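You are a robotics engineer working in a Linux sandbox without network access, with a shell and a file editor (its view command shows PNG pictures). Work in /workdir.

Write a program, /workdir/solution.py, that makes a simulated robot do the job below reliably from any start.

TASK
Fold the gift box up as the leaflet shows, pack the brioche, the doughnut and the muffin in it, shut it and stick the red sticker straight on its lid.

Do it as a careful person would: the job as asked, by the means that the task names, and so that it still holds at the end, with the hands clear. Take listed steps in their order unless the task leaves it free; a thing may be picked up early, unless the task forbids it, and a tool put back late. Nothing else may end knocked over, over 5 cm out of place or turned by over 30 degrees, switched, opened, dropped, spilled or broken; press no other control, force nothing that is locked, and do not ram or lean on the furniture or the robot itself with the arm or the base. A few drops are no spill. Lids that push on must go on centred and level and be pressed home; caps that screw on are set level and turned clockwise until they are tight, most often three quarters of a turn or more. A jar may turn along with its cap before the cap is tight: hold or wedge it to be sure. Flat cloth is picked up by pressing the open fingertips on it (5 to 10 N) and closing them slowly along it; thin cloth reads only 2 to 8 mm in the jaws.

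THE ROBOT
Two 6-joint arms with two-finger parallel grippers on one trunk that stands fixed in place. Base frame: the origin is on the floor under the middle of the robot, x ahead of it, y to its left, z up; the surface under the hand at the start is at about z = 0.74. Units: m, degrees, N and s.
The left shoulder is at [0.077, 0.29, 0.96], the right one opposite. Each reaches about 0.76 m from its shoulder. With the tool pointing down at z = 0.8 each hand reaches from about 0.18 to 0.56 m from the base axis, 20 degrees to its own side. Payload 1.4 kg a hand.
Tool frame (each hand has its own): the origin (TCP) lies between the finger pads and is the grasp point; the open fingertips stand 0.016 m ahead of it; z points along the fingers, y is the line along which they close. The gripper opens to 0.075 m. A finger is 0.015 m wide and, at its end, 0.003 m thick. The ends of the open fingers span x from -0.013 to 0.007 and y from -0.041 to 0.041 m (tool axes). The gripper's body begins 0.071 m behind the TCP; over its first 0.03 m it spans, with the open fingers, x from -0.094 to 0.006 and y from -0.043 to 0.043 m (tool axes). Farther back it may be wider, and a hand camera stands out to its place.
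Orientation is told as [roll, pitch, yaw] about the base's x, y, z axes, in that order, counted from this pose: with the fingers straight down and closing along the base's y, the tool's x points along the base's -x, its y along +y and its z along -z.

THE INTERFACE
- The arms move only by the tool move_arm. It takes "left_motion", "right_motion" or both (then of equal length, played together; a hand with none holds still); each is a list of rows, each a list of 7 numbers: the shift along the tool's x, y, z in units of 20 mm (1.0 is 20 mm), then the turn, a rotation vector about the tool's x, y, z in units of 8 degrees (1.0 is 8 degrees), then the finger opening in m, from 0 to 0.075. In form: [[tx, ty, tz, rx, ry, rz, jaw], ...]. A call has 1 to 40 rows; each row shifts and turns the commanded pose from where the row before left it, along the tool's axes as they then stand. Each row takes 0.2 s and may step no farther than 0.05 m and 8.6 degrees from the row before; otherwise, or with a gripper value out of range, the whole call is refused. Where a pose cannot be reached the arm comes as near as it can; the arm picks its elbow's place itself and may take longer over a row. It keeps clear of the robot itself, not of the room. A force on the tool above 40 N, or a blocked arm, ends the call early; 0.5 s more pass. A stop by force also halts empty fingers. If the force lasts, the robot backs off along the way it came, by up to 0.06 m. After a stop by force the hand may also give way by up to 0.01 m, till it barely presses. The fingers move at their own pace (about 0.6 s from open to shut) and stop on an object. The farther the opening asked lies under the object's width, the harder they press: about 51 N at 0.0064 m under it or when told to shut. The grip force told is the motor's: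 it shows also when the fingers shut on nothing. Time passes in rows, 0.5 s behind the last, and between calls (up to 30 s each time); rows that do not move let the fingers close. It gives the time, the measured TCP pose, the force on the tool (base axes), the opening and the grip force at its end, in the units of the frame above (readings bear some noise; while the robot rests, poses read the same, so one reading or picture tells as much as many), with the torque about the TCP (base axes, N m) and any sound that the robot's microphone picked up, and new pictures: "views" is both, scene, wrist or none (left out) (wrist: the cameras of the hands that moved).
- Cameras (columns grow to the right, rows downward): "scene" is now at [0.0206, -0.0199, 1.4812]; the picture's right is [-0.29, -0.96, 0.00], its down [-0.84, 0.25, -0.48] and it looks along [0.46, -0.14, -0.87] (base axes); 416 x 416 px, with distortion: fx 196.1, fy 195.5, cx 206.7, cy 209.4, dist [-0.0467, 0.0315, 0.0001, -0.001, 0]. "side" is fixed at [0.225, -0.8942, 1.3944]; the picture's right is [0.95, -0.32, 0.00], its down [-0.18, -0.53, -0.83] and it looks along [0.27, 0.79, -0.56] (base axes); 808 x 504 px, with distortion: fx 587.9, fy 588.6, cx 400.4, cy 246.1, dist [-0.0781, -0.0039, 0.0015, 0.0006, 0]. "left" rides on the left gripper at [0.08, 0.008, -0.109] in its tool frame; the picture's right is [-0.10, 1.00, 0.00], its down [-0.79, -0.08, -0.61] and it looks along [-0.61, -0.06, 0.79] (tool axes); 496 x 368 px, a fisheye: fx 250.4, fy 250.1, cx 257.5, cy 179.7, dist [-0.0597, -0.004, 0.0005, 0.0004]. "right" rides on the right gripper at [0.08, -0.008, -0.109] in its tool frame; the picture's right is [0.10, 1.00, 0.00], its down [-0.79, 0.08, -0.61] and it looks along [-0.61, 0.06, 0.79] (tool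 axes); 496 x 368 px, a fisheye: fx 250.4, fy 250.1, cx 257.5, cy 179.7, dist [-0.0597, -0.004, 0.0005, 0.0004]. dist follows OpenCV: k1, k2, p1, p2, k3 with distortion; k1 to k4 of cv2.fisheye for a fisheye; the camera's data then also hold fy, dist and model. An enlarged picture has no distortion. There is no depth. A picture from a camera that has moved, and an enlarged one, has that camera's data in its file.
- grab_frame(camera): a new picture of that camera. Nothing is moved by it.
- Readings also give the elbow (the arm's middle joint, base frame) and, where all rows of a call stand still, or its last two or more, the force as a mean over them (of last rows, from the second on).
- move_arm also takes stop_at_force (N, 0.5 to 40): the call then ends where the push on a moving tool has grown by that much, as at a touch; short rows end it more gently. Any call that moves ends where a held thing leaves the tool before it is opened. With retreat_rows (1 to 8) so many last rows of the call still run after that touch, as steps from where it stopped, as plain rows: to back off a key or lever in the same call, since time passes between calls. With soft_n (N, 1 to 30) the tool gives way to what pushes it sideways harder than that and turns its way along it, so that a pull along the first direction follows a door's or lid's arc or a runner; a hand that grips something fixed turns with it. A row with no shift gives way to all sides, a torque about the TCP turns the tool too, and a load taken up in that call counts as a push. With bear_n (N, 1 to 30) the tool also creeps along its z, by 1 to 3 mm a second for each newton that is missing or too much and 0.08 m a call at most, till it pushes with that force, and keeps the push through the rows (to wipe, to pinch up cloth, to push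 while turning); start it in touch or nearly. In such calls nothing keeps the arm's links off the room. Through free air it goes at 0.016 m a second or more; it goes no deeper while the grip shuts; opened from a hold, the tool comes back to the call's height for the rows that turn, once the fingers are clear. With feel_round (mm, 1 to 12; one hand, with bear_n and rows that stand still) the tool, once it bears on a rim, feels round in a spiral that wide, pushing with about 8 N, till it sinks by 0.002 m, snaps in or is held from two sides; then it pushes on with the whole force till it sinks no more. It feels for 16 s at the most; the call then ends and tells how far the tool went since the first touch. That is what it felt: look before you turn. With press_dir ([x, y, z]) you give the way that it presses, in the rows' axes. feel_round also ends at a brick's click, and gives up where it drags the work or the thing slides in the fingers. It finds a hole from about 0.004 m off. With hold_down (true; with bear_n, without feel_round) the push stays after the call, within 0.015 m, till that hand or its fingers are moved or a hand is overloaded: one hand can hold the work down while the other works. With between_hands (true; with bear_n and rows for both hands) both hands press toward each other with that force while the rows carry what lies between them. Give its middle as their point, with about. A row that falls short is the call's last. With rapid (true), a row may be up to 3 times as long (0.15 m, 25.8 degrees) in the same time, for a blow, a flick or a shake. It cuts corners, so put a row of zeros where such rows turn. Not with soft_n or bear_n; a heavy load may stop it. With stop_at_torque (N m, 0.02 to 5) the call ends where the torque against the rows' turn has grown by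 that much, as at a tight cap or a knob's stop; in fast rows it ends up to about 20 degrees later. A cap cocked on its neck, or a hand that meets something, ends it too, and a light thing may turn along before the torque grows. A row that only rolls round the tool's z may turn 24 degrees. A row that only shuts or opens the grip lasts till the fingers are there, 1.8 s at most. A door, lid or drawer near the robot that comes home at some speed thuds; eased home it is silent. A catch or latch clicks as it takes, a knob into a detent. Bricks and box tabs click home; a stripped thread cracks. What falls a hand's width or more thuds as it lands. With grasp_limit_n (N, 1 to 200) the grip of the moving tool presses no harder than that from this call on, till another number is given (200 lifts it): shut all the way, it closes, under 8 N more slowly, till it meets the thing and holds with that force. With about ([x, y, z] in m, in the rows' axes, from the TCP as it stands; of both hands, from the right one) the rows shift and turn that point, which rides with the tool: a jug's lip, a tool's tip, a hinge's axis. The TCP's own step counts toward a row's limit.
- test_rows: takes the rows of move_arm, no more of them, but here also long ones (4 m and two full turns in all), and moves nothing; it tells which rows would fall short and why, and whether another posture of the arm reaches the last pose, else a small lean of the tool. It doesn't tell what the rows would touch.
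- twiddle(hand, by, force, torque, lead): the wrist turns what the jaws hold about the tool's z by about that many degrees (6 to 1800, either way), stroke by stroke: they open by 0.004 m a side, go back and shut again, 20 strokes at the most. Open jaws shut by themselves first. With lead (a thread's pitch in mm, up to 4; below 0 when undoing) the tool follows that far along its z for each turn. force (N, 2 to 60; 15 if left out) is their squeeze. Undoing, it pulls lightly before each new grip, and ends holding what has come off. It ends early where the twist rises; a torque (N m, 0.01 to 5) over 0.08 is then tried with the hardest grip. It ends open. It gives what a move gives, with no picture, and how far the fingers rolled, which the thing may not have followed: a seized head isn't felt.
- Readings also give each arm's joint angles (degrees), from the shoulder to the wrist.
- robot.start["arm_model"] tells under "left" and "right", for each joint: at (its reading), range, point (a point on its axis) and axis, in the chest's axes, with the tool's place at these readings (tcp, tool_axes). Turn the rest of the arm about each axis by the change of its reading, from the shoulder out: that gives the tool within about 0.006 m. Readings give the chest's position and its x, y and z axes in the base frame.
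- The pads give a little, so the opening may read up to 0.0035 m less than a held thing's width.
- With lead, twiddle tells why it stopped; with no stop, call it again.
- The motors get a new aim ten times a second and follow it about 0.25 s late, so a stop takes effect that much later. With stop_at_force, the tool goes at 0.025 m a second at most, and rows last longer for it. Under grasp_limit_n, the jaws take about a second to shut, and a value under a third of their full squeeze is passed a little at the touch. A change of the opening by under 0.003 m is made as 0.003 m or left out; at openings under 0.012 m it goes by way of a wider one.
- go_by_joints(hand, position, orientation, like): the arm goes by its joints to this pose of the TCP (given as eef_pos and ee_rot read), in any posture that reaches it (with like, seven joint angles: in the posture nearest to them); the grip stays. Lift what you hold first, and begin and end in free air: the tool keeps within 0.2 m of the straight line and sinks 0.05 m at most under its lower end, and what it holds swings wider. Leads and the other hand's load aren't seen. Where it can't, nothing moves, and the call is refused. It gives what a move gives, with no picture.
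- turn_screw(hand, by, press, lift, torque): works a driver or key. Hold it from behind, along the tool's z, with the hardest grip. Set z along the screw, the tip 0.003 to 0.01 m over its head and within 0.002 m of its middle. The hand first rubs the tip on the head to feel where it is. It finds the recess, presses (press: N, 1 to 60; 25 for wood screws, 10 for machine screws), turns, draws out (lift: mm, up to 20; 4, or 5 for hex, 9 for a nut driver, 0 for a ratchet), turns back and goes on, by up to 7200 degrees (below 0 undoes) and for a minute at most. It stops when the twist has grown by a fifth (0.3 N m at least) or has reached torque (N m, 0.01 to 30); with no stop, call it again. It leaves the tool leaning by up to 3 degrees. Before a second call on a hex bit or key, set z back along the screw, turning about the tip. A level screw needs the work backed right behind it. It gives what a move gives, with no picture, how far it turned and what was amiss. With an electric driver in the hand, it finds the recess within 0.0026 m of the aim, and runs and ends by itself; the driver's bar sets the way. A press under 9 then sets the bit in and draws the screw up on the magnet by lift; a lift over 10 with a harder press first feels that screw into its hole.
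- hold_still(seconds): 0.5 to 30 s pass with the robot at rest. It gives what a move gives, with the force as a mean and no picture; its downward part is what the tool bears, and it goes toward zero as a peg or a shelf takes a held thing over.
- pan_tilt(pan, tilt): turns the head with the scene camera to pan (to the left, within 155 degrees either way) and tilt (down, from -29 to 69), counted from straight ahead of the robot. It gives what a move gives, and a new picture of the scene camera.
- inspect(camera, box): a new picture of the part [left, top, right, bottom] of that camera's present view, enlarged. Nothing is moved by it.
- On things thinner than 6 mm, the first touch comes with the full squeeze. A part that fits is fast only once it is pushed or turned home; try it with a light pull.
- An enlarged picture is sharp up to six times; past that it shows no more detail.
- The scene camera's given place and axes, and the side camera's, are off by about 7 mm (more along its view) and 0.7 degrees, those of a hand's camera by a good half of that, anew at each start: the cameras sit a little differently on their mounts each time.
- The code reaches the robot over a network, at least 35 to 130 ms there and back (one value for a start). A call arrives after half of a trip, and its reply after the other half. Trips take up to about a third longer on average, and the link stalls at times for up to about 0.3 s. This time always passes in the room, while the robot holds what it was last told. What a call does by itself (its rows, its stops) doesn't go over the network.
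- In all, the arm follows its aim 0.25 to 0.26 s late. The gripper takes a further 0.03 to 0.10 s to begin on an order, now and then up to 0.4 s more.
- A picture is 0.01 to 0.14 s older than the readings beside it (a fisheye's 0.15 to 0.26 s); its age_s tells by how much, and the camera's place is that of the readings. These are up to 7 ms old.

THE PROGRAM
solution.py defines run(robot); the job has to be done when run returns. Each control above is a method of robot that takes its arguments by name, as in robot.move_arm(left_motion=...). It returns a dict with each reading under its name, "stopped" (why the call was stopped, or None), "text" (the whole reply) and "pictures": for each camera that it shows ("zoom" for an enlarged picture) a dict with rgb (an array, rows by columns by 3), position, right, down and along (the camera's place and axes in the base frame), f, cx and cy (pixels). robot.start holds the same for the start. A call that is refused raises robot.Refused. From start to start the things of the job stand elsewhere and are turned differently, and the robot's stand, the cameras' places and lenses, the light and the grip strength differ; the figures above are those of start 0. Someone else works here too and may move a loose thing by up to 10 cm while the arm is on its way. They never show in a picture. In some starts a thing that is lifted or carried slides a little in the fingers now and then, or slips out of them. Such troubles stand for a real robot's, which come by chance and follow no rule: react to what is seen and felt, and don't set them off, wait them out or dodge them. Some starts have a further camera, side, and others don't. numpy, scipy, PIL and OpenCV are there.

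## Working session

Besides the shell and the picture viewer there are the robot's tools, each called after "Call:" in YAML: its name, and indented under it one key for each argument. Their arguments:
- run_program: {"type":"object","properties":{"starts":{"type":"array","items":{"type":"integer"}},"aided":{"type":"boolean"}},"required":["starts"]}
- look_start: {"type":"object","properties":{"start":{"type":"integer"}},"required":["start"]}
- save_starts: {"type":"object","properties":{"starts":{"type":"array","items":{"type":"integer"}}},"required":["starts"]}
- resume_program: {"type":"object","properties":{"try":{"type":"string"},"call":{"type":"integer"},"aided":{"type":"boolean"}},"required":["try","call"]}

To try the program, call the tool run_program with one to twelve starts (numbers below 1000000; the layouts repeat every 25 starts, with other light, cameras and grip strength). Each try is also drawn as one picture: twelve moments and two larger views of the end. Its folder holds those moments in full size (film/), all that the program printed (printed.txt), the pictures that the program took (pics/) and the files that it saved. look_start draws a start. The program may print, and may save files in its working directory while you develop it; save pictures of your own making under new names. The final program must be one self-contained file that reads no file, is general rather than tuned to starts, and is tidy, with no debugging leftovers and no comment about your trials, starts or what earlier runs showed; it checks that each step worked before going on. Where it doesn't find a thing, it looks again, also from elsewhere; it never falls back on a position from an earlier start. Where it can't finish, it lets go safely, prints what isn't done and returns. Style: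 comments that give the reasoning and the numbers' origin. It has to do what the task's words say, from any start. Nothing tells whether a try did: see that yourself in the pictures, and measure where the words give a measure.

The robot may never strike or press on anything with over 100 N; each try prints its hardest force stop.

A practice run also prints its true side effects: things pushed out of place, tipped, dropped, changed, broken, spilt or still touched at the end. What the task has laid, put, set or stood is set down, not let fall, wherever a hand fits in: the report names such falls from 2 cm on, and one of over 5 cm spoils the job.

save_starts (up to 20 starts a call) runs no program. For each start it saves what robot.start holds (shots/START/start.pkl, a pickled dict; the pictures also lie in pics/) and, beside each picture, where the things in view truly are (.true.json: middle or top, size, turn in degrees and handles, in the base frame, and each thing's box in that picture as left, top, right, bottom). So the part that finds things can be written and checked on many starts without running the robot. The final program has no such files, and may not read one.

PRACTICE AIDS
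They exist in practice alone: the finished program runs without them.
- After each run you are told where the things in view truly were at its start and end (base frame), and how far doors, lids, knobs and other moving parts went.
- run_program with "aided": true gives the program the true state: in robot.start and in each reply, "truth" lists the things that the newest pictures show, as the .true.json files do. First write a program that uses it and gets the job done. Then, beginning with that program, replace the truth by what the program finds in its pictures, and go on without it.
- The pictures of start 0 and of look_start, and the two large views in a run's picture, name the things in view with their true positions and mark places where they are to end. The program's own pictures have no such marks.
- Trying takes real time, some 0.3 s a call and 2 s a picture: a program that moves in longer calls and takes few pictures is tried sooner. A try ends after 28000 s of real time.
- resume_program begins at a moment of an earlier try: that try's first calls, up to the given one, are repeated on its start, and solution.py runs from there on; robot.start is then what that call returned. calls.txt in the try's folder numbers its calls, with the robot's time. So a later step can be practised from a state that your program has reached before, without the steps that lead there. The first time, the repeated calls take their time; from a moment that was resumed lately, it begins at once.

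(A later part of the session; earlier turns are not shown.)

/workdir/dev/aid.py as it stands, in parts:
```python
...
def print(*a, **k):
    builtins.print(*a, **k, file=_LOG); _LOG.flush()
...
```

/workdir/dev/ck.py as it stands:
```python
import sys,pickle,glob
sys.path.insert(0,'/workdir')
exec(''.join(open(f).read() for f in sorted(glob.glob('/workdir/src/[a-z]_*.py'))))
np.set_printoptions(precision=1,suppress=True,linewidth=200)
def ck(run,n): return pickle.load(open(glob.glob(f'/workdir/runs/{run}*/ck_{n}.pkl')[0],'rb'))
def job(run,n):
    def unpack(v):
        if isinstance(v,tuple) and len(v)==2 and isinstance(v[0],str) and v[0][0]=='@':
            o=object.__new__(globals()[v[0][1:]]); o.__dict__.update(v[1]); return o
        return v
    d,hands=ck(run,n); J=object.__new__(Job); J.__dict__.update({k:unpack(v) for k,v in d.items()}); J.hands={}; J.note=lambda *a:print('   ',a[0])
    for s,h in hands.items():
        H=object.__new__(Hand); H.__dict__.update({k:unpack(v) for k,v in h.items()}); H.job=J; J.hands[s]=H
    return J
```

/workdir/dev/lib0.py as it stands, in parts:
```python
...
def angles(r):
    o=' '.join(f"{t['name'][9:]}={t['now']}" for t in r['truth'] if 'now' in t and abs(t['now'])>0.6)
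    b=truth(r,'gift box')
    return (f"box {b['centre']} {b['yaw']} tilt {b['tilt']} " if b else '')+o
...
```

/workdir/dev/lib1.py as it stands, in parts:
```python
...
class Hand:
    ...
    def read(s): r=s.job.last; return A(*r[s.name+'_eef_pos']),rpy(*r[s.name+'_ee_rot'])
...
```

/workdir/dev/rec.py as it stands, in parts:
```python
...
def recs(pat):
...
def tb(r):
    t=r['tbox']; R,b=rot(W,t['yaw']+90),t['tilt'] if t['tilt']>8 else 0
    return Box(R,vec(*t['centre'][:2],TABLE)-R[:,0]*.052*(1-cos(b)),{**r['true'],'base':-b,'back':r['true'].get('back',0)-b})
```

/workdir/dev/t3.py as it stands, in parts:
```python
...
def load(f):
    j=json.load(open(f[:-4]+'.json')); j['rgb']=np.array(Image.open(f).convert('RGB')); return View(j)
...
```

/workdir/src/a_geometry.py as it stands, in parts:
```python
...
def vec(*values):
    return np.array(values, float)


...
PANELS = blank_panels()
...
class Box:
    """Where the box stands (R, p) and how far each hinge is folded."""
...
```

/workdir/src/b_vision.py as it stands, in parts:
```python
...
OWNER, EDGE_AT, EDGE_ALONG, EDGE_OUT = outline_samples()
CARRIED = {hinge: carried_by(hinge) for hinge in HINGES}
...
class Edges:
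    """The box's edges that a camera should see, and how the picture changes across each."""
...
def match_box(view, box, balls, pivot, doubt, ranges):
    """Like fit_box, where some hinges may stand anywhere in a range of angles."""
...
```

```bash
cd /workdir && cat > dev/bench_h.py <<'E'
"""hinge estimates against truth, over recorded views"""
import sys; A=sys.argv[1:]
exec(open('/workdir/dev/rec.py').read())
old_scan=scan_hinge
def mk(near,bias,prior,floor):
  def scan(view, box, balls, name, low, high):
    axis, at = PANELS[name][1]
    def score(angle):
        edges = Edges(view, Box(box.R, box.p, {**box.angles, name: angle}), balls, 0.008, CARRIED[name])
        found = [np.minimum(edges.strength[:, np.abs(edges.offsets - shift) < near].max(1) / 0.08, 1) for shift in (0, -0.007, 0.007)]
        lever = np.minimum(np.abs(EDGE_AT[edges.index, axis] - at / 1000) / 0.02, 1)
        return max(lever @ (found[0] - (found[1] + found[2]) / 2 - bias),floor) - abs(angle - box.angles[name]) / prior
    return Box(box.R, box.p, {**box.angles, name: max(np.arange(low, high + 1, 3.0), key=score)})
  return scan
V_={'old':old_scan,'new':mk(.003,.15,15,-99),'floor':mk(.003,.15,15,0)}
rs=[r for p in ('061','062') for r in recs(p) if r.get('ranges') and r['tbox']]
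rs=[r for k,r in enumerate(rs) if not (r['kind']=='scene' and list(r['ranges'])==['front'] and k%3)]
rng=np.random.default_rng(0); res={}
for r in rs[int(A[0])::2]:
    T=tb(r); b=r['box']
    if np.linalg.norm(T.p-b.p)>.03: continue
    if r['kind']=='scene': piv,d=b.p,np.diag(vec(0.012,0.012,0.001,0.004,0.004,0.06)**2)
    else: piv,d=r['tcp'],np.diag(np.r_[[.005]*3,[.015]*3]**2)
    right={k:v for k,v in T.angles.items() if k not in r['ranges']}
    wrong={k:rng.uniform(*v) for k,v in r['ranges'].items()}
    for mode,ang in (('as run',{}),('wrong',wrong)):
        for v,f in V_.items():
            if mode=='wrong' and v=='new' and 0: continue
            scan_hinge=f; fit=match_box(r['view'],Box(b.R,b.p,{**b.angles,**right,**ang}),r['balls'],piv,d,r['ranges'])
            for k in r['ranges']: res.setdefault((r['kind']=='scene',k.replace('_left','').replace('_right',''),mode,v),[]).append((fit[0].angles[k]-T.angles[k],r['run'],r['count']))
pickle.dump(res,open(f'/workdir/dev/h{A[0]}.pkl','wb'))
E
cat > dev/bench_hp.py <<'E'
import pickle,numpy as np
a,b=[pickle.load(open(f'/workdir/dev/h{k}.pkl','rb')) for k in (0,1)]
res={k:a.get(k,[])+b.get(k,[]) for k in {*a,*b}}
for key in sorted({k[:2] for k in res}):
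    print('head' if key[0] else 'hand',key[1],len(next(v for k,v in res.items() if k[:2]==key)),end=': ')
    for k in sorted(res):
        if k[:2]==key: e=np.abs([x[0] for x in res[k]]); print(f'{k[2][0]}/{k[3]} {(e>6).sum()},{(e>15).sum()}',end='  ')
    print()
E
export OMP_NUM_THREADS=1 OPENBLAS_NUM_THREADS=1; time (python3 dev/bench_h.py 0 & python3 dev/bench_h.py 1; wait); python3 dev/bench_hp.py
```

```text
hand back 44: a/floor 0,0  a/new 0,0  a/old 3,0  w/floor 1,0  w/new 1,0  w/old 3,0  
hand back_ear 9: a/floor 0,0  a/new 0,0  a/old 0,0  w/floor 7,7  w/new 7,7  w/old 0,0  
hand front 45: a/floor 9,2  a/new 9,2  a/old 14,3  w/floor 11,1  w/new 11,1  w/old 15,3  
hand front_ear 13: a/floor 5,4  a/new 5,4  a/old 9,9  w/floor 12,10  w/new 12,10  w/old 12,11  
hand lid 5: a/floor 0,0  a/new 0,0  a/old 5,4  w/floor 0,0  w/new 0,0  w/old 5,3  
hand wing 3: a/floor 0,0  a/new 0,0  a/old 0,0  w/floor 0,0  w/new 0,0  w/old 2,1  
head back 55: a/floor 0,0  a/new 0,0  a/old 0,0  w/floor 3,3  w/new 3,3  w/old 3,3  
head base 10: a/floor 0,0  a/new 0,0  a/old 1,1  w/floor 2,1  w/new 2,1  w/old 1,0  
head front 46: a/floor 7,0  a/new 7,0  a/old 8,2  w/floor 11,2  w/new 11,2  w/old 9,1  
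head lid 9: a/floor 1,1  a/new 1,1  a/old 1,0  w/floor 0,0  w/new 0,0  w/old 2,2  
head tuck 2: a/floor 0,0  a/new 0,0  a/old 1,1  w/floor 0,0  w/new 0,0  w/old 2,2  
head wing 14: a/floor 3,0  a/new 3,0  a/old 3,0  w/floor 3,2  w/new 3,0  w/old 11,8  
real	2m3.192s
user	4m2.289s
sys	0m1.061s
```

```bash
cd /workdir && wc -l src/*.py dev/*.py && cat src/c_hand.py
```

```text
   259 src/a_geometry.py
   370 src/b_vision.py
   230 src/c_hand.py
    63 src/c_station.py
   290 src/c_work.py
   175 src/d_move.py
   249 src/e_walls.py
   155 src/f_sides.py
   188 src/g_lid.py
   109 src/h_sticker.py
    29 src/i_job.py
    18 dev/a1.py
    20 dev/a2.py
    27 dev/a3.py
    12 dev/a4.py
    57 dev/a5.py
    10 dev/a6.py
    17 dev/a7.py
    29 dev/a8.py
     7 dev/a9.py
   106 dev/aid.py
    31 dev/bench_h.py
     8 dev/bench_hp.py
   136 dev/boxmodel.py
    14 dev/ck.py
     6 dev/e.py
    25 dev/e1.py
    42 dev/e10.py
    42 dev/e11.py
    33 dev/e12.py
    30 dev/e13.py
    31 dev/e14.py
    35 dev/e15.py
    35 dev/e16.py
    20 dev/e17.py
     4 dev/e18.py
     6 dev/e19.py
    23 dev/e2.py
    23 dev/e20.py
     6 dev/e21.py
     3 dev/e22.py
    13 dev/e23.py
     3 dev/e24.py
     3 dev/e25.py
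     7 dev/e26.py
     5 dev/e27.py
    21 dev/e28.py
    30 dev/e3.py
    24 dev/e4.py
    24 dev/e5.py
    18 dev/e6.py
    28 dev/e7.py
    17 dev/e8.py
    29 dev/e9.py
     7 dev/ed.py
    73 dev/fake.py
    20 dev/feas.py
     3 dev/full.py
    16 dev/ik.py
    19 dev/lay.py
     7 dev/lay25.py
    13 dev/ld.py
    70 dev/lib0.py
   114 dev/lib1.py
    15 dev/montage.py
    20 dev/probe_fit.py
    20 dev/probe_fit2.py
    22 dev/rec.py
    10 dev/t1.py
    10 dev/t2.py
    16 dev/t3.py
    25 dev/u.py
    14 dev/why.py
    11 dev/x1.py
  3700 total


# ---------------------------------------------------------------- moving a hand

class Aim:
    """A true pose of the TCP, the opening, and the force and torque that the hand is to exert."""

    def __init__(self, p, R, jaw, wrench=np.zeros(6)):
        self.p, self.R, self.jaw, self.wrench = p, R, jaw, wrench

    def moved(self, shift):
        return Aim(self.p + shift, self.R, self.jaw)

    def backed(self, distance):
        return self.moved(-distance * self.R[:, 2])

    def pushing(self, force):
        return Aim(self.p, self.R, self.jaw, np.r_[force, 0, 0, 0])

    def carried(self, box, moved_box):
        """The same hold on a box that has moved."""
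        R = moved_box.R @ box.R.T
        return Aim(moved_box.p + R @ (self.p - box.p), R @ self.R, self.jaw)

    def opened(self, jaw):
        return Aim(self.p, self.R, jaw, self.wrench)


def fingertip(jaw, finger):
    """The end of the +y or -y finger's inner face (0: midway), in the tool's axes."""
    return vec(0.001, finger * jaw / 2, 0.016)


def aim(box, tip, R, jaw, finger=0, push=(0, 0, 0), at=None):
    """The aim that puts a fingertip at tip and pushes there (or at another point). Places and the
    opening are in mm, the push in N, all in the box's axes."""
    R, force = box.R @ R, box.R @ np.asarray(push, float)
    p = box.world(tip) - R @ fingertip(jaw / 1000, finger)
    lever = box.world(tip if at is None else at) - p
    return Aim(p, R, jaw / 1000, np.r_[force, np.cross(lever, force)])


def between(p0, R0, p1, R1, step, degrees):
    """Evenly spaced poses from the first (left out) to the second."""
    swing = rotvec(R0.T @ R1)
    count = int(max(np.linalg.norm(p1 - p0) / step, np.degrees(np.linalg.norm(swing)) / degrees)) + 1
    return [(p0 + (p1 - p0) * k, R0 @ turn(swing * k)) for k in np.arange(1, count + 1) / count]


class Hand:
    """One arm. It makes up for the soft joints and for the gap between reading and truth."""

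    def __init__(self, job, side):
        self.job, self.side = job, side
        self.name = SIDE_NAME[side][1:]
        self.command = self.reading()
        self.jaw = float(np.clip(self.width(), 0, 0.075))
        self.limit = 200
        self.lag = np.zeros(6)
        # What the camera has shown of the reading's error: six joint offsets, then a shift and turn.
        self.error = np.zeros(12)
        self.doubt = np.diag(np.r_[[0.02] * 3, [0.03] * 3, [0.01] * 3, [0.012] * 3]**2)
        self.mount, self.calibrated, self.holding = (np.eye(3), np.zeros(3)), False, False
        self.goal = Aim(*self.pose(), self.jaw)

    def value(self, key):
        return self.job.state[f"{self.name}_{key}"]

    def reading(self):
        R = Rotation.from_euler("xyz", self.value("ee_rot"), degrees=True).as_matrix()
        return vec(*self.value("eef_pos")), R @ np.diag([-1, 1, -1])

    def q(self):
        return np.delete(self.value("joint angles"), 2)

    def width(self):
        return self.value("gripper_width")

    def force(self):
        return vec(*self.value("contact_force"))

    def error_map(self, q):
        return np.hstack([jacobian(self.side, q), np.eye(6)])

    def pose(self):
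        p, R = self.reading()
        twist = self.error_map(self.q()) @ self.error
        return p + twist[:3], turn(twist[3:]) @ R

    def tip(self, finger=0):
        """Where a fingertip is, in mm in the box's axes."""
        p, R = self.pose()
        return self.job.box.local(p + R @ fingertip(self.width(), finger))

    def readings(self, p, R):
        """The joint readings at which the tool is truly at these poses."""
        twist = jacobian(self.side, joints(self.side, p, R)) @ self.error[:6] + self.error[6:]
        return joints(self.side, p - twist[..., :3], turn(-twist[..., 3:]) @ R)

    def joints_for(self, p, R):
        q = self.readings(p, R)
        if joint_margin(q) < -18:
            raise Trouble(f"the {self.name} hand cannot reach")
        twist = self.error_map(q) @ self.error
        return within_range(self.side, q, p - twist[:3], turn(-twist[3:]) @ R)

    def ease(self, p, R, jaw, room, wrench=None):
        """The margin, in degrees, with which the hand takes poses. A millimetre of room counts as a
        degree, and the joints' ends count as 4 degrees farther, as so much of a turn is not missed."""
        q = joints(self.side, p, R)
        margin = joint_margin(q)
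        near = margin > -15
        if near.any():
            read = self.readings(p[near], R[near])
            gap = np.minimum(room.clearance(self.side, q[near], jaw), off_plate(self.side, read, jaw)[0])
            if wrench is not None:
                # A command that would meet the plate is refused, even if the hand never gets there.
                gap = np.minimum(gap, off_plate(self.side, read + wind_up(self.side, read, wrench[near]), jaw)[0] + 0.008)
            margin[near] = np.minimum(joint_margin(read) + 4, gap * 1000)
        return margin

    def ease_of(self, goals, room):
        p, R = np.array([goal.p for goal in goals]), np.array([goal.R for goal in goals])
        return self.ease(p, R, max(goal.jaw for goal in goals), room)

    def allowed(self, q):
        """The pose for a posture, held back from the joints' ends and from the plate."""
        q = np.clip(q, JOINT_RANGE[:, 0] + [1, 1, -6, 1, 1, 1], JOINT_RANGE[:, 1] - 1)
        p, R, _ = forward(self.side, q)
        gap, way = off_plate(self.side, q, max(self.jaw, self.width()))
        return p + np.clip(0.001 - gap, 0, 0.015) * unit(way + 1e-9 * U), R

    def rows_to(self, goal, step, degrees):
        """The rows from the present command to a goal, in a straight line as far as the joints allow."""
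        q, poses = self.joints_for(goal.p, goal.R), [self.command]
        for pose in between(*self.command, *self.allowed(q + wind_up(self.side, q, goal.wrench) + self.lag), step, degrees):
            poses += between(*poses[-1], *self.allowed(joints(self.side, *pose)), 0.049, 8.5)
        openings = np.linspace(self.jaw, goal.jaw, len(poses))[1:]
        self.command, self.jaw, self.goal = poses[-1], goal.jaw, goal
        return [[*(p1 - p) @ R / 0.02, *np.degrees(rotvec(R.T @ R1)) / 8, opening]
                for (p, R), (p1, R1), opening in zip(poses, poses[1:], openings)]

    def move(self, *goals, **manner):
        self.job.move({self: goals}, **manner)

    def restart(self):
        """After a call that ended early, the next rows count from where the hand is."""
        self.command, self.lag = self.reading(), np.zeros(6)
        self.goal = Aim(*self.pose(), self.jaw)

    def grip(self, jaw, limit=200):
        """Moves the fingers alone and waits for them; the opening is in mm."""
        goal, self.limit, self.jaw = self.goal.opened(jaw / 1000), limit, jaw / 1000
        if self.job.send({self: [[0] * 6 + [self.jaw]]}) is not None:
            self.move(goal)
        self.goal = goal
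        return self.width() * 1000

    def catch_up(self, held=(), most=1.5):
        """Adds to the coming commands what friction or a load keeps the joints from doing, up to
        so many degrees. What lies along a held direction is left alone. Returns the miss."""
        p = self.pose()[0]
        miss = self.goal.p - p
        for direction in held:
            miss = miss - direction * (direction @ miss)
        self.lag = np.clip(self.lag + self.joints_for(p + miss, self.goal.R) - self.q(), -most, most)
        return np.linalg.norm(miss)

    def settle(self, held=(), most=1.5, tolerance=0.0015, rounds=3):
        for _ in range(rounds):
            if self.catch_up(held, most) < tolerance:
                break
            self.move(self.goal)

    def travel(self, goal):
        """Goes by the joints to a goal in free air, by a detour where something is in the way."""
        self.lag = np.zeros(6)
        start, end = joints(self.side, *self.pose()), joints(self.side, goal.p, goal.R)
        if joint_margin(end) < -18:
            raise Trouble(f"the {self.name} hand cannot reach")
        room, jaw = self.job.room(self), max(self.jaw, goal.jaw)

        def path(*stops):
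            legs = []
            for a, b in zip(stops, stops[1:]):
                legs.append(np.linspace(a, b, int(np.abs(b - a).max() / 4) + 2)[1:])
            return np.vstack(legs)

        def risk(q):
            # Whatever is nearer than 25 mm counts, the more the nearer.
            gap = np.minimum(room.clearance(self.side, q, jaw, TABLE), off_plate(self.side, q, jaw)[0])
            return np.sum(np.maximum(0.025 - gap, 0)**2) * 1e4

        def via(q, shift):
            p, R, _ = forward(self.side, q)
            return joints(self.side, p + shift, R)

        best = path(start, end)
        cost = risk(best) + 0.05 * len(best)
        if risk(best) > 0.3:
            shifts = [vec(x, self.side * y, z) for x in (0, -0.07) for y in (0, 0.08) for z in (0, 0.05, 0.11)]
            starts, ends = [[v for v in (via(q, s) for s in shifts) if joint_margin(v) > -5] for q in (start, end)]
            for a in starts:
                for b in ends:
                    detour = path(start, a, b, end)
                    if 0.05 * len(detour) < cost and (total := risk(detour) + 0.05 * len(detour)) < cost:
                        best, cost = detour, total
        # Rows are thinned out to the longest that the robot takes, with some reserve.
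        goals, last = [], self.pose()
        for p, R in zip(*forward(self.side, best)[:2]):
            if np.linalg.norm(p - last[0]) > 0.025 or np.linalg.norm(rotvec(last[1].T @ R)) > 0.07:
                goals.append(Aim(p, R, goal.jaw))
                last = p, R
        self.move(*goals, goal, step=0.048, degrees=8.4)


class Room:
    """What a hand must keep clear of: points on things, and the balls of the other arm."""

    def __init__(self, points, balls=None):
        self.tree, self.balls = cKDTree(points), balls

    def clearance(self, side, q, jaw, floor=0):
        centres, radii = arm_balls(side, q, jaw)
        gap = np.minimum(self.tree.query(centres, distance_upper_bound=0.08)[0], centres[..., 2] - floor)
        if self.balls is not None:
            others, sizes = self.balls
            apart = np.linalg.norm(centres[..., None, :] - others, axis=-1) - sizes
            gap = np.minimum(gap, apart.min(-1))
        return (gap - radii).min(-1)
```

```bash
cd /workdir && cat src/c_work.py
```

```text
# ---------------------------------------------------------------- the robot as a whole

class Worker:
    """Moves the hands, looks, and keeps what is known of the table."""

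    def __init__(self, robot):
        self.robot, self.state = robot, robot.start
        self.hands = {side: Hand(self, side) for side in (1, -1)}
        self.clicks = self.jolts = 0
        self.head_mount = np.eye(3), np.zeros(3)
        self.wide = self.box = self.sticker = self.edge = self.left_edge = None
        self.fixed = np.zeros((0, 3))
        # The places of the pastries that stand on the table, and the v of those in the box.
        self.pastries, self.packed = {}, {}

    def call(self, name, **arguments):
        try:
            reply = getattr(self.robot, name)(**arguments)
        except self.robot.Refused as why:
            raise Trouble(f"the robot refused {name}: {why}") from None
        if "left_eef_pos" in reply:
            self.state = reply
        self.clicks += "".join(re.findall(r"heard: (.*)", reply["text"])).count("click")
        return reply

    def wait(self, seconds):
        self.call("hold_still", seconds=seconds)

    def move(self, goals, step=0.03, degrees=7.5, grip=None):
        """Takes one hand or both through their goals, in step. grip limits the squeeze."""
        before = {hand: (hand.command, hand.jaw, hand.goal) for hand in goals}
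        rows, ends = {hand: [] for hand in goals}, []
        try:
            for stage in zip(*goals.values()):
                for hand, goal in zip(goals, stage):
                    rows[hand] += hand.rows_to(goal, step, degrees)
                ends.append(max(map(len, rows.values())))
                for hand in goals:
                    rows[hand] += [[0] * 6 + [hand.jaw]] * (ends[-1] - len(rows[hand]))
        except Trouble:
            for hand in goals:
                hand.command, hand.jaw, hand.goal = before[hand]
            raise
        for hand in goals:
            hand.limit = grip or hand.limit
        for start in range(0, ends[-1], 40):
            row = self.send({hand: rows[hand][start:start + 40] for hand in goals})
            if row is not None:
                stage = np.searchsorted(ends, start + row, "right")
                return self.move({hand: path[stage:] for hand, path in goals.items()}, step, degrees)

    def send(self, rows):
        """Plays rows. Returns the row from which they have to be played again, if any."""
        motions = {hand.name + "_motion": np.array(part).tolist() for hand, part in rows.items()}
        reply = self.call("move_arm", grasp_limit_n=max(hand.limit for hand in rows), **motions)
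        why = reply["stopped"] or "".join(re.findall(r".*out of reach.*", reply["text"]))
        if not why:
            self.jolts = 0
            return None
        row = int((re.findall(r"row (\d+)", why) or [1])[0]) - 1
        for hand, part in rows.items():
            hand.jaw = part[row][6]
            hand.restart()
        # A panel that slides between the fingers, a jolt to the holding hand, or a small shortfall do no harm.
        self.jolts += 1
        short = [(float(m), float(degrees)) for m, degrees in re.findall(r"short by ([\d.]+) m and ([\d.]+) deg", why)]
        harmless = "left the tool" in why or not any(f"{hand.name} hand" in why for hand in rows)
        harmless |= bool(short) and all(m < 0.008 and degrees < 6 for m, degrees in short)
        jolted = {hand: hand.goal for hand in self.hands.values() if hand not in rows and f"{hand.name} hand" in why}
        for hand in jolted:
            hand.restart()
        if self.jolts > 6 or not harmless:
            raise Trouble(f"an arm stopped: {why}")
        for hand, goal in jolted.items():
            hand.move(goal)
        return row

    def obstacles(self):
        ring = [(0.03 * cos(angle), 0.03 * sin(angle), z) for angle in range(0, 360, 45) for z in (-0.015, 0.015)]
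        return np.vstack([self.fixed, *(place + ring for place in self.pastries.values())])

    def room(self, hand):
        other = self.hands[-hand.side]
        centres, radii = arm_balls(other.side, other.q(), other.jaw)
        points = self.obstacles() if self.box is None else np.vstack([self.box.surface(), self.obstacles()])
        # The robot refuses to bring its arms within some 15 mm of each other.
        return Room(points, (centres, radii + 0.015))

    def park(self, hand, y=0.42):
        """Takes a hand out of the other's way, and out of the head camera's."""
        goal = Aim(vec(0.28, y * hand.side, 0.98), tool(W - 0.3 * U, V), hand.jaw)
        if np.linalg.norm(hand.goal.p - goal.p) > 0.02:
            hand.travel(goal)

    def release(self):
        """Stops pushing, lets go, and takes both hands clear."""
        for hand in self.hands.values():
            hand.lag, hand.holding = np.zeros(6), False
            with suppress(Trouble):
                hand.move(Aim(*hand.pose(), hand.jaw))
                if hand.pose()[0][2] < 0.94:
                    hand.grip(min(75, hand.width() * 1000 + 22))
                    hand.move(hand.goal.backed(0.03), step=0.01)
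            with suppress(Trouble):
                hand.move(hand.goal.moved(0.03 * W), step=0.015)
        for hand in self.hands.values():
            with suppress(Trouble):
                self.park(hand)

    def balls(self):
        """Both arms as balls, to tell what they hide."""
        arms = [arm_balls(side, joints(side, *hand.pose()), hand.width()) for side, hand in self.hands.items()]
        return np.vstack([centres for centres, _ in arms]), np.hstack([radii for _, radii in arms])

    def tool_view(self, hand, crop=None):
        """A picture of the hand's camera, in the tool's axes."""
        if crop is None:
            view = View(self.call("grab_frame", camera=hand.name)["pictures"][hand.name])
        else:
            view = View(self.call("inspect", camera=hand.name, box=[int(n) for n in crop])["pictures"]["zoom"])
        p, R = hand.reading()
        return view.move(R.T, -R.T @ p)

    def hand_view(self, hand):
        p, R = hand.pose()
        return self.tool_view(hand).move(*hand.mount).move(R, p)

    def head_view(self, centre, half):
        """An enlarged picture of the head camera, which shows so many m round a place."""
        size = np.clip(half * self.wide.focal[0] / np.linalg.norm(centre - self.wide.p), 35, 200)
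        middle = np.clip(self.wide.project(centre), size, len(self.wide.rgb) - 1 - size)
        crop = [int(n) for n in (*middle - size, *middle + size)]
        return View(self.call("inspect", camera="scene", box=crop)["pictures"]["zoom"]).move(*self.head_mount)

    def calibrate(self, hand):
        """Finds from the open fingertips, dark over the bright card, how the camera sits on the hand."""
        # The corner of each fingertip that stands out in the picture, in the tool's axes.
        tips = np.array([(0.0055, k * (hand.width() / 2 + 0.0015), 0.016) for k in (-1, 1)])
        column, row = self.tool_view(hand).project(tips.mean(0))
        view = self.tool_view(hand, (column - 100, row - 74, column + 100, row + 74))
        grey = cv2.GaussianBlur(view.rgb.max(2).astype(np.float32), (0, 0), 0.8)
        size, found = int(0.016 * view.focal[0] / 0.15), []
        for column, row in np.round(view.project(tips)).astype(int):
            left, top = max(0, column - size), max(0, row - size)
            patch = grey[top:row + int(1.5 * size), left:column + size]
            bright, dark = np.percentile(patch[:size // 3], 30), np.percentile(patch[-size // 2:], 15)
            finger = (patch < min((bright + dark) / 2, 1.5 * dark + 15)).astype(np.uint8)
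            count, labels, stats, _ = cv2.connectedComponentsWithStats(finger)
            if count < 2:
                return
            rows, columns = np.nonzero(labels == 1 + np.argmax(stats[1:, 4]))
            found.append((left + columns[rows < rows.min() + size / 14].mean(), top + rows.min() - 0.5))
        rays, gap = view.rays(found), tips[1] - tips[0]
        normal = unit(np.cross(*rays))
        seen_gap = unit(gap - normal * (gap @ normal)) * np.linalg.norm(gap)
        depth = np.linalg.lstsq(np.c_[-rays[0], rays[1]], seen_gap, rcond=None)[0][0]
        R = turn(np.cross(unit(seen_gap), unit(gap)))
        place = tips[0] - R @ (depth * rays[0])
        self.note(f"mount {hand.name} {(place - view.p) * 1000} {np.degrees(rotvec(R))}")
        if np.linalg.norm(place - view.p) < 0.018:
            hand.mount, hand.calibrated = (R, place - R @ view.p), True

    def calibrate_hands(self):
        """Calibrates each hand's camera that still needs it, if the hand reaches over the flat blank."""
        for side, hand in self.hands.items():
            goals = []
            for u, v, yaw in product((10, 50, 90), (-25, 0, 25), np.arange(-60, 31, 15) * side):
                R = rot(W, yaw) @ tool(W - 0.2 * U, V)
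                # The camera looks past the fingertips at a spot that lies this far beyond them.
                goals.append(Aim(self.box.world((u, v, 90)) - rot(W, yaw) @ vec(0.07, 0, 0), R, 0.075))
            margins = hand.ease_of(goals, Room(self.obstacles()))
            if not hand.calibrated and margins.max() > 8:
                self.park(self.hands[-side])
                hand.travel(goals[np.argmax(margins)])
                self.calibrate(hand)
                self.look(hand)

    def look(self, hand, **ranges):
        """Corrects where the hand is thought to be, and some hinges, by a picture of the box."""
        view, H = self.hand_view(hand), hand.error_map(hand.q())
        # Friction leaves the arm somewhere else after each move, and the light box is easily nudged.
        doubt = hand.doubt + np.diag(np.r_[[0] * 6, [0.004] * 3, [0.01] * 3]**2)
        before = H @ doubt @ H.T
        box, twist, after, share = match_box(view, self.box, self.balls(), hand.pose()[0], before, ranges)
        self.note_look(hand, view, box, twist, after, share, ranges)
        if share < 0.4 or np.linalg.norm(twist[:3]) > 2.5 * np.sqrt(np.trace(before[:3, :3])):
            # Either the box has been moved, which the head camera will show, or the hand is farther off than thought.
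            hand.doubt = doubt
            raise Trouble(f"the {hand.name} camera does not find the box in its place")
        gain = doubt @ H.T @ np.linalg.inv(before)
        hand.error = hand.error - gain @ twist
        hand.doubt = doubt - gain @ (before - after[:6, :6]) @ gain.T
        self.box.angles.update({name: box.angles[name] for name in ranges})

    def approach(self, hand, goal, short=0.03, **ranges):
        """Travels to just short of the goal, and checks there where the hand truly is."""
        hand.travel(goal.backed(short))
        self.look(hand, **ranges)

    def survey(self, **ranges):
        """Finds the box, and some hinges, with the head camera; with the hands out of the way, if need be."""
        for attempt in range(3):
            if attempt:
                for hand in self.hands.values():
                    if not hand.holding:
                        self.park(hand)
            surface = self.box.surface()
            centre = (surface.min(0) + surface.max(0)) / 2
            view, balls = self.head_view(centre, np.abs(surface - centre).max() + 0.05 * (attempt + 1)), self.balls()
            box = search_box(view, self.box, balls, range(-70, 71, 5), 0.18) if attempt == 2 else self.box
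            doubt = np.diag(vec(0.012, 0.012, 0.001, 0.004, 0.004, 0.06)**2)
            box, _, after, share = match_box(view, box, balls, box.p, doubt, ranges)
            self.note_survey(view, box, after, share, ranges)
            if share > 0.65 and (np.sqrt(np.diag(after)[[0, 1, 5]]) < (0.0012, 0.0012, 0.008)).all():
                angles = {**self.box.angles, **{name: box.angles[name] for name in ranges}}
                # The fit may have the box a little above or below the table, along the line of sight.
                place = view.p + (box.p - view.p) * (TABLE - view.p[2]) / (box.p[2] - view.p[2])
                self.box = Box(rot(W, heading(box.R)), place, angles)
                return
        raise Trouble("the head camera does not find the box")

    def find_blank(self):
        """The first sight of the blank. As it lies flat on the table, it also shows how the camera sits."""
        self.head_mount, balls = (np.eye(3), np.zeros(3)), self.balls()
        middle = Box(np.eye(3), vec(0.4, 0, TABLE))
        box = search_box(self.head_view(middle.p, 0.55), middle, balls, range(-180, 180, 6), 0.3)
        view = self.head_view(box.world((50, 0, 0)), 0.3)
        box, _, _, share = match_box(view, box, balls, view.p, np.diag(vec(0.02, 0.02, 0.009, 0.01, 0.01, 0.08)**2), {})
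        if share < 0.6:
            raise Trouble("the head camera does not find the blank")
        R = turn(np.cross(box.R[:, 2], W))
        place = view.p + R @ (box.p - view.p)
        self.head_mount = R, view.p - R @ view.p + (TABLE - place[2]) * W
        self.box = Box(rot(W, heading(R @ box.R)), vec(*place[:2], TABLE))

    def find_pastries(self):
        for hand in self.hands.values():
            if not hand.holding:
                self.park(hand)
        self.pastries, self.packed = {}, {}
        centre = vec(self.edge + 0.2, self.left_edge - 0.3, TABLE + 0.024)
        for half in (0.33, 0.55):
            view = self.head_view(centre, half)
            for name in PASTRIES.keys() - self.pastries.keys() - self.packed.keys():
                place, score = find_pastry(view, name, centre, half)
                u, v, _ = self.box.local(place)
                self.note_pastry(view, name, place, score)
                if score > 0.4 and self.box.angles["back"] > 60 and abs(u) < 50 and abs(v) < 110:
                    self.packed[name] = v
                elif score > 0.4:
                    self.pastries[name] = place
            if len(self.pastries) + len(self.packed) == len(PASTRIES):
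                return

    def find_sticker(self):
        """The sticker lies level on its feeder, 75 mm above the table. The right arm may hide it."""
        centre = vec(0.4, -0.38, TABLE + 0.075)
        self.park(self.hands[1])
        for y in (0.42, 0.05, 0.56):
            self.park(self.hands[-1], y)
            frame = search_sticker(self.head_view(centre, 0.25), centre, 0.3)
            if frame is not None:
                frame, share = fit_sticker(self.head_view(frame.p, 0.1), frame, self.balls(), (0.005, 0.005, 0.002), (1, 1, 4))
                if share > 0.7 and not hidden(self.wide.p, frame.world(sticker_outline()[0]), self.balls()).any():
                    self.sticker = Box(rot(W, heading(frame.R)), frame.p)
                    return
        raise Trouble("the head camera does not find the sticker")

    def get_bearings(self):
        self.wide = View(self.call("pan_tilt", pan=0, tilt=64)["pictures"]["scene"])
        for hand in self.hands.values():
            self.park(hand)
        self.find_blank()
        whole = lambda: (self.head_view(vec(0.48, -0.05, TABLE), 0.9), self.balls())
        sights = [whole()]
        self.edge, self.left_edge, leaflets = map_table(sights[0][0])
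        self.fixed = leaflets
        self.find_pastries()
        if len(self.pastries) < len(PASTRIES):
            raise Trouble("the head camera does not find all the pastries")
        self.find_sticker()
        self.park(self.hands[-1], 0.05)
        sights.append(whole())
        # The feeder reaches 110 mm beyond the sticker.
        feeder = self.sticker.world(np.mgrid[-35:111:14.5, -60:61:15, -75:1:25].reshape(3, -1).T)
        self.fixed = np.vstack([leaflets, feeder, map_clutter(sights, self.sticker, self.edge)])
        self.note_map(sights)
        self.calibrate_hands()
```

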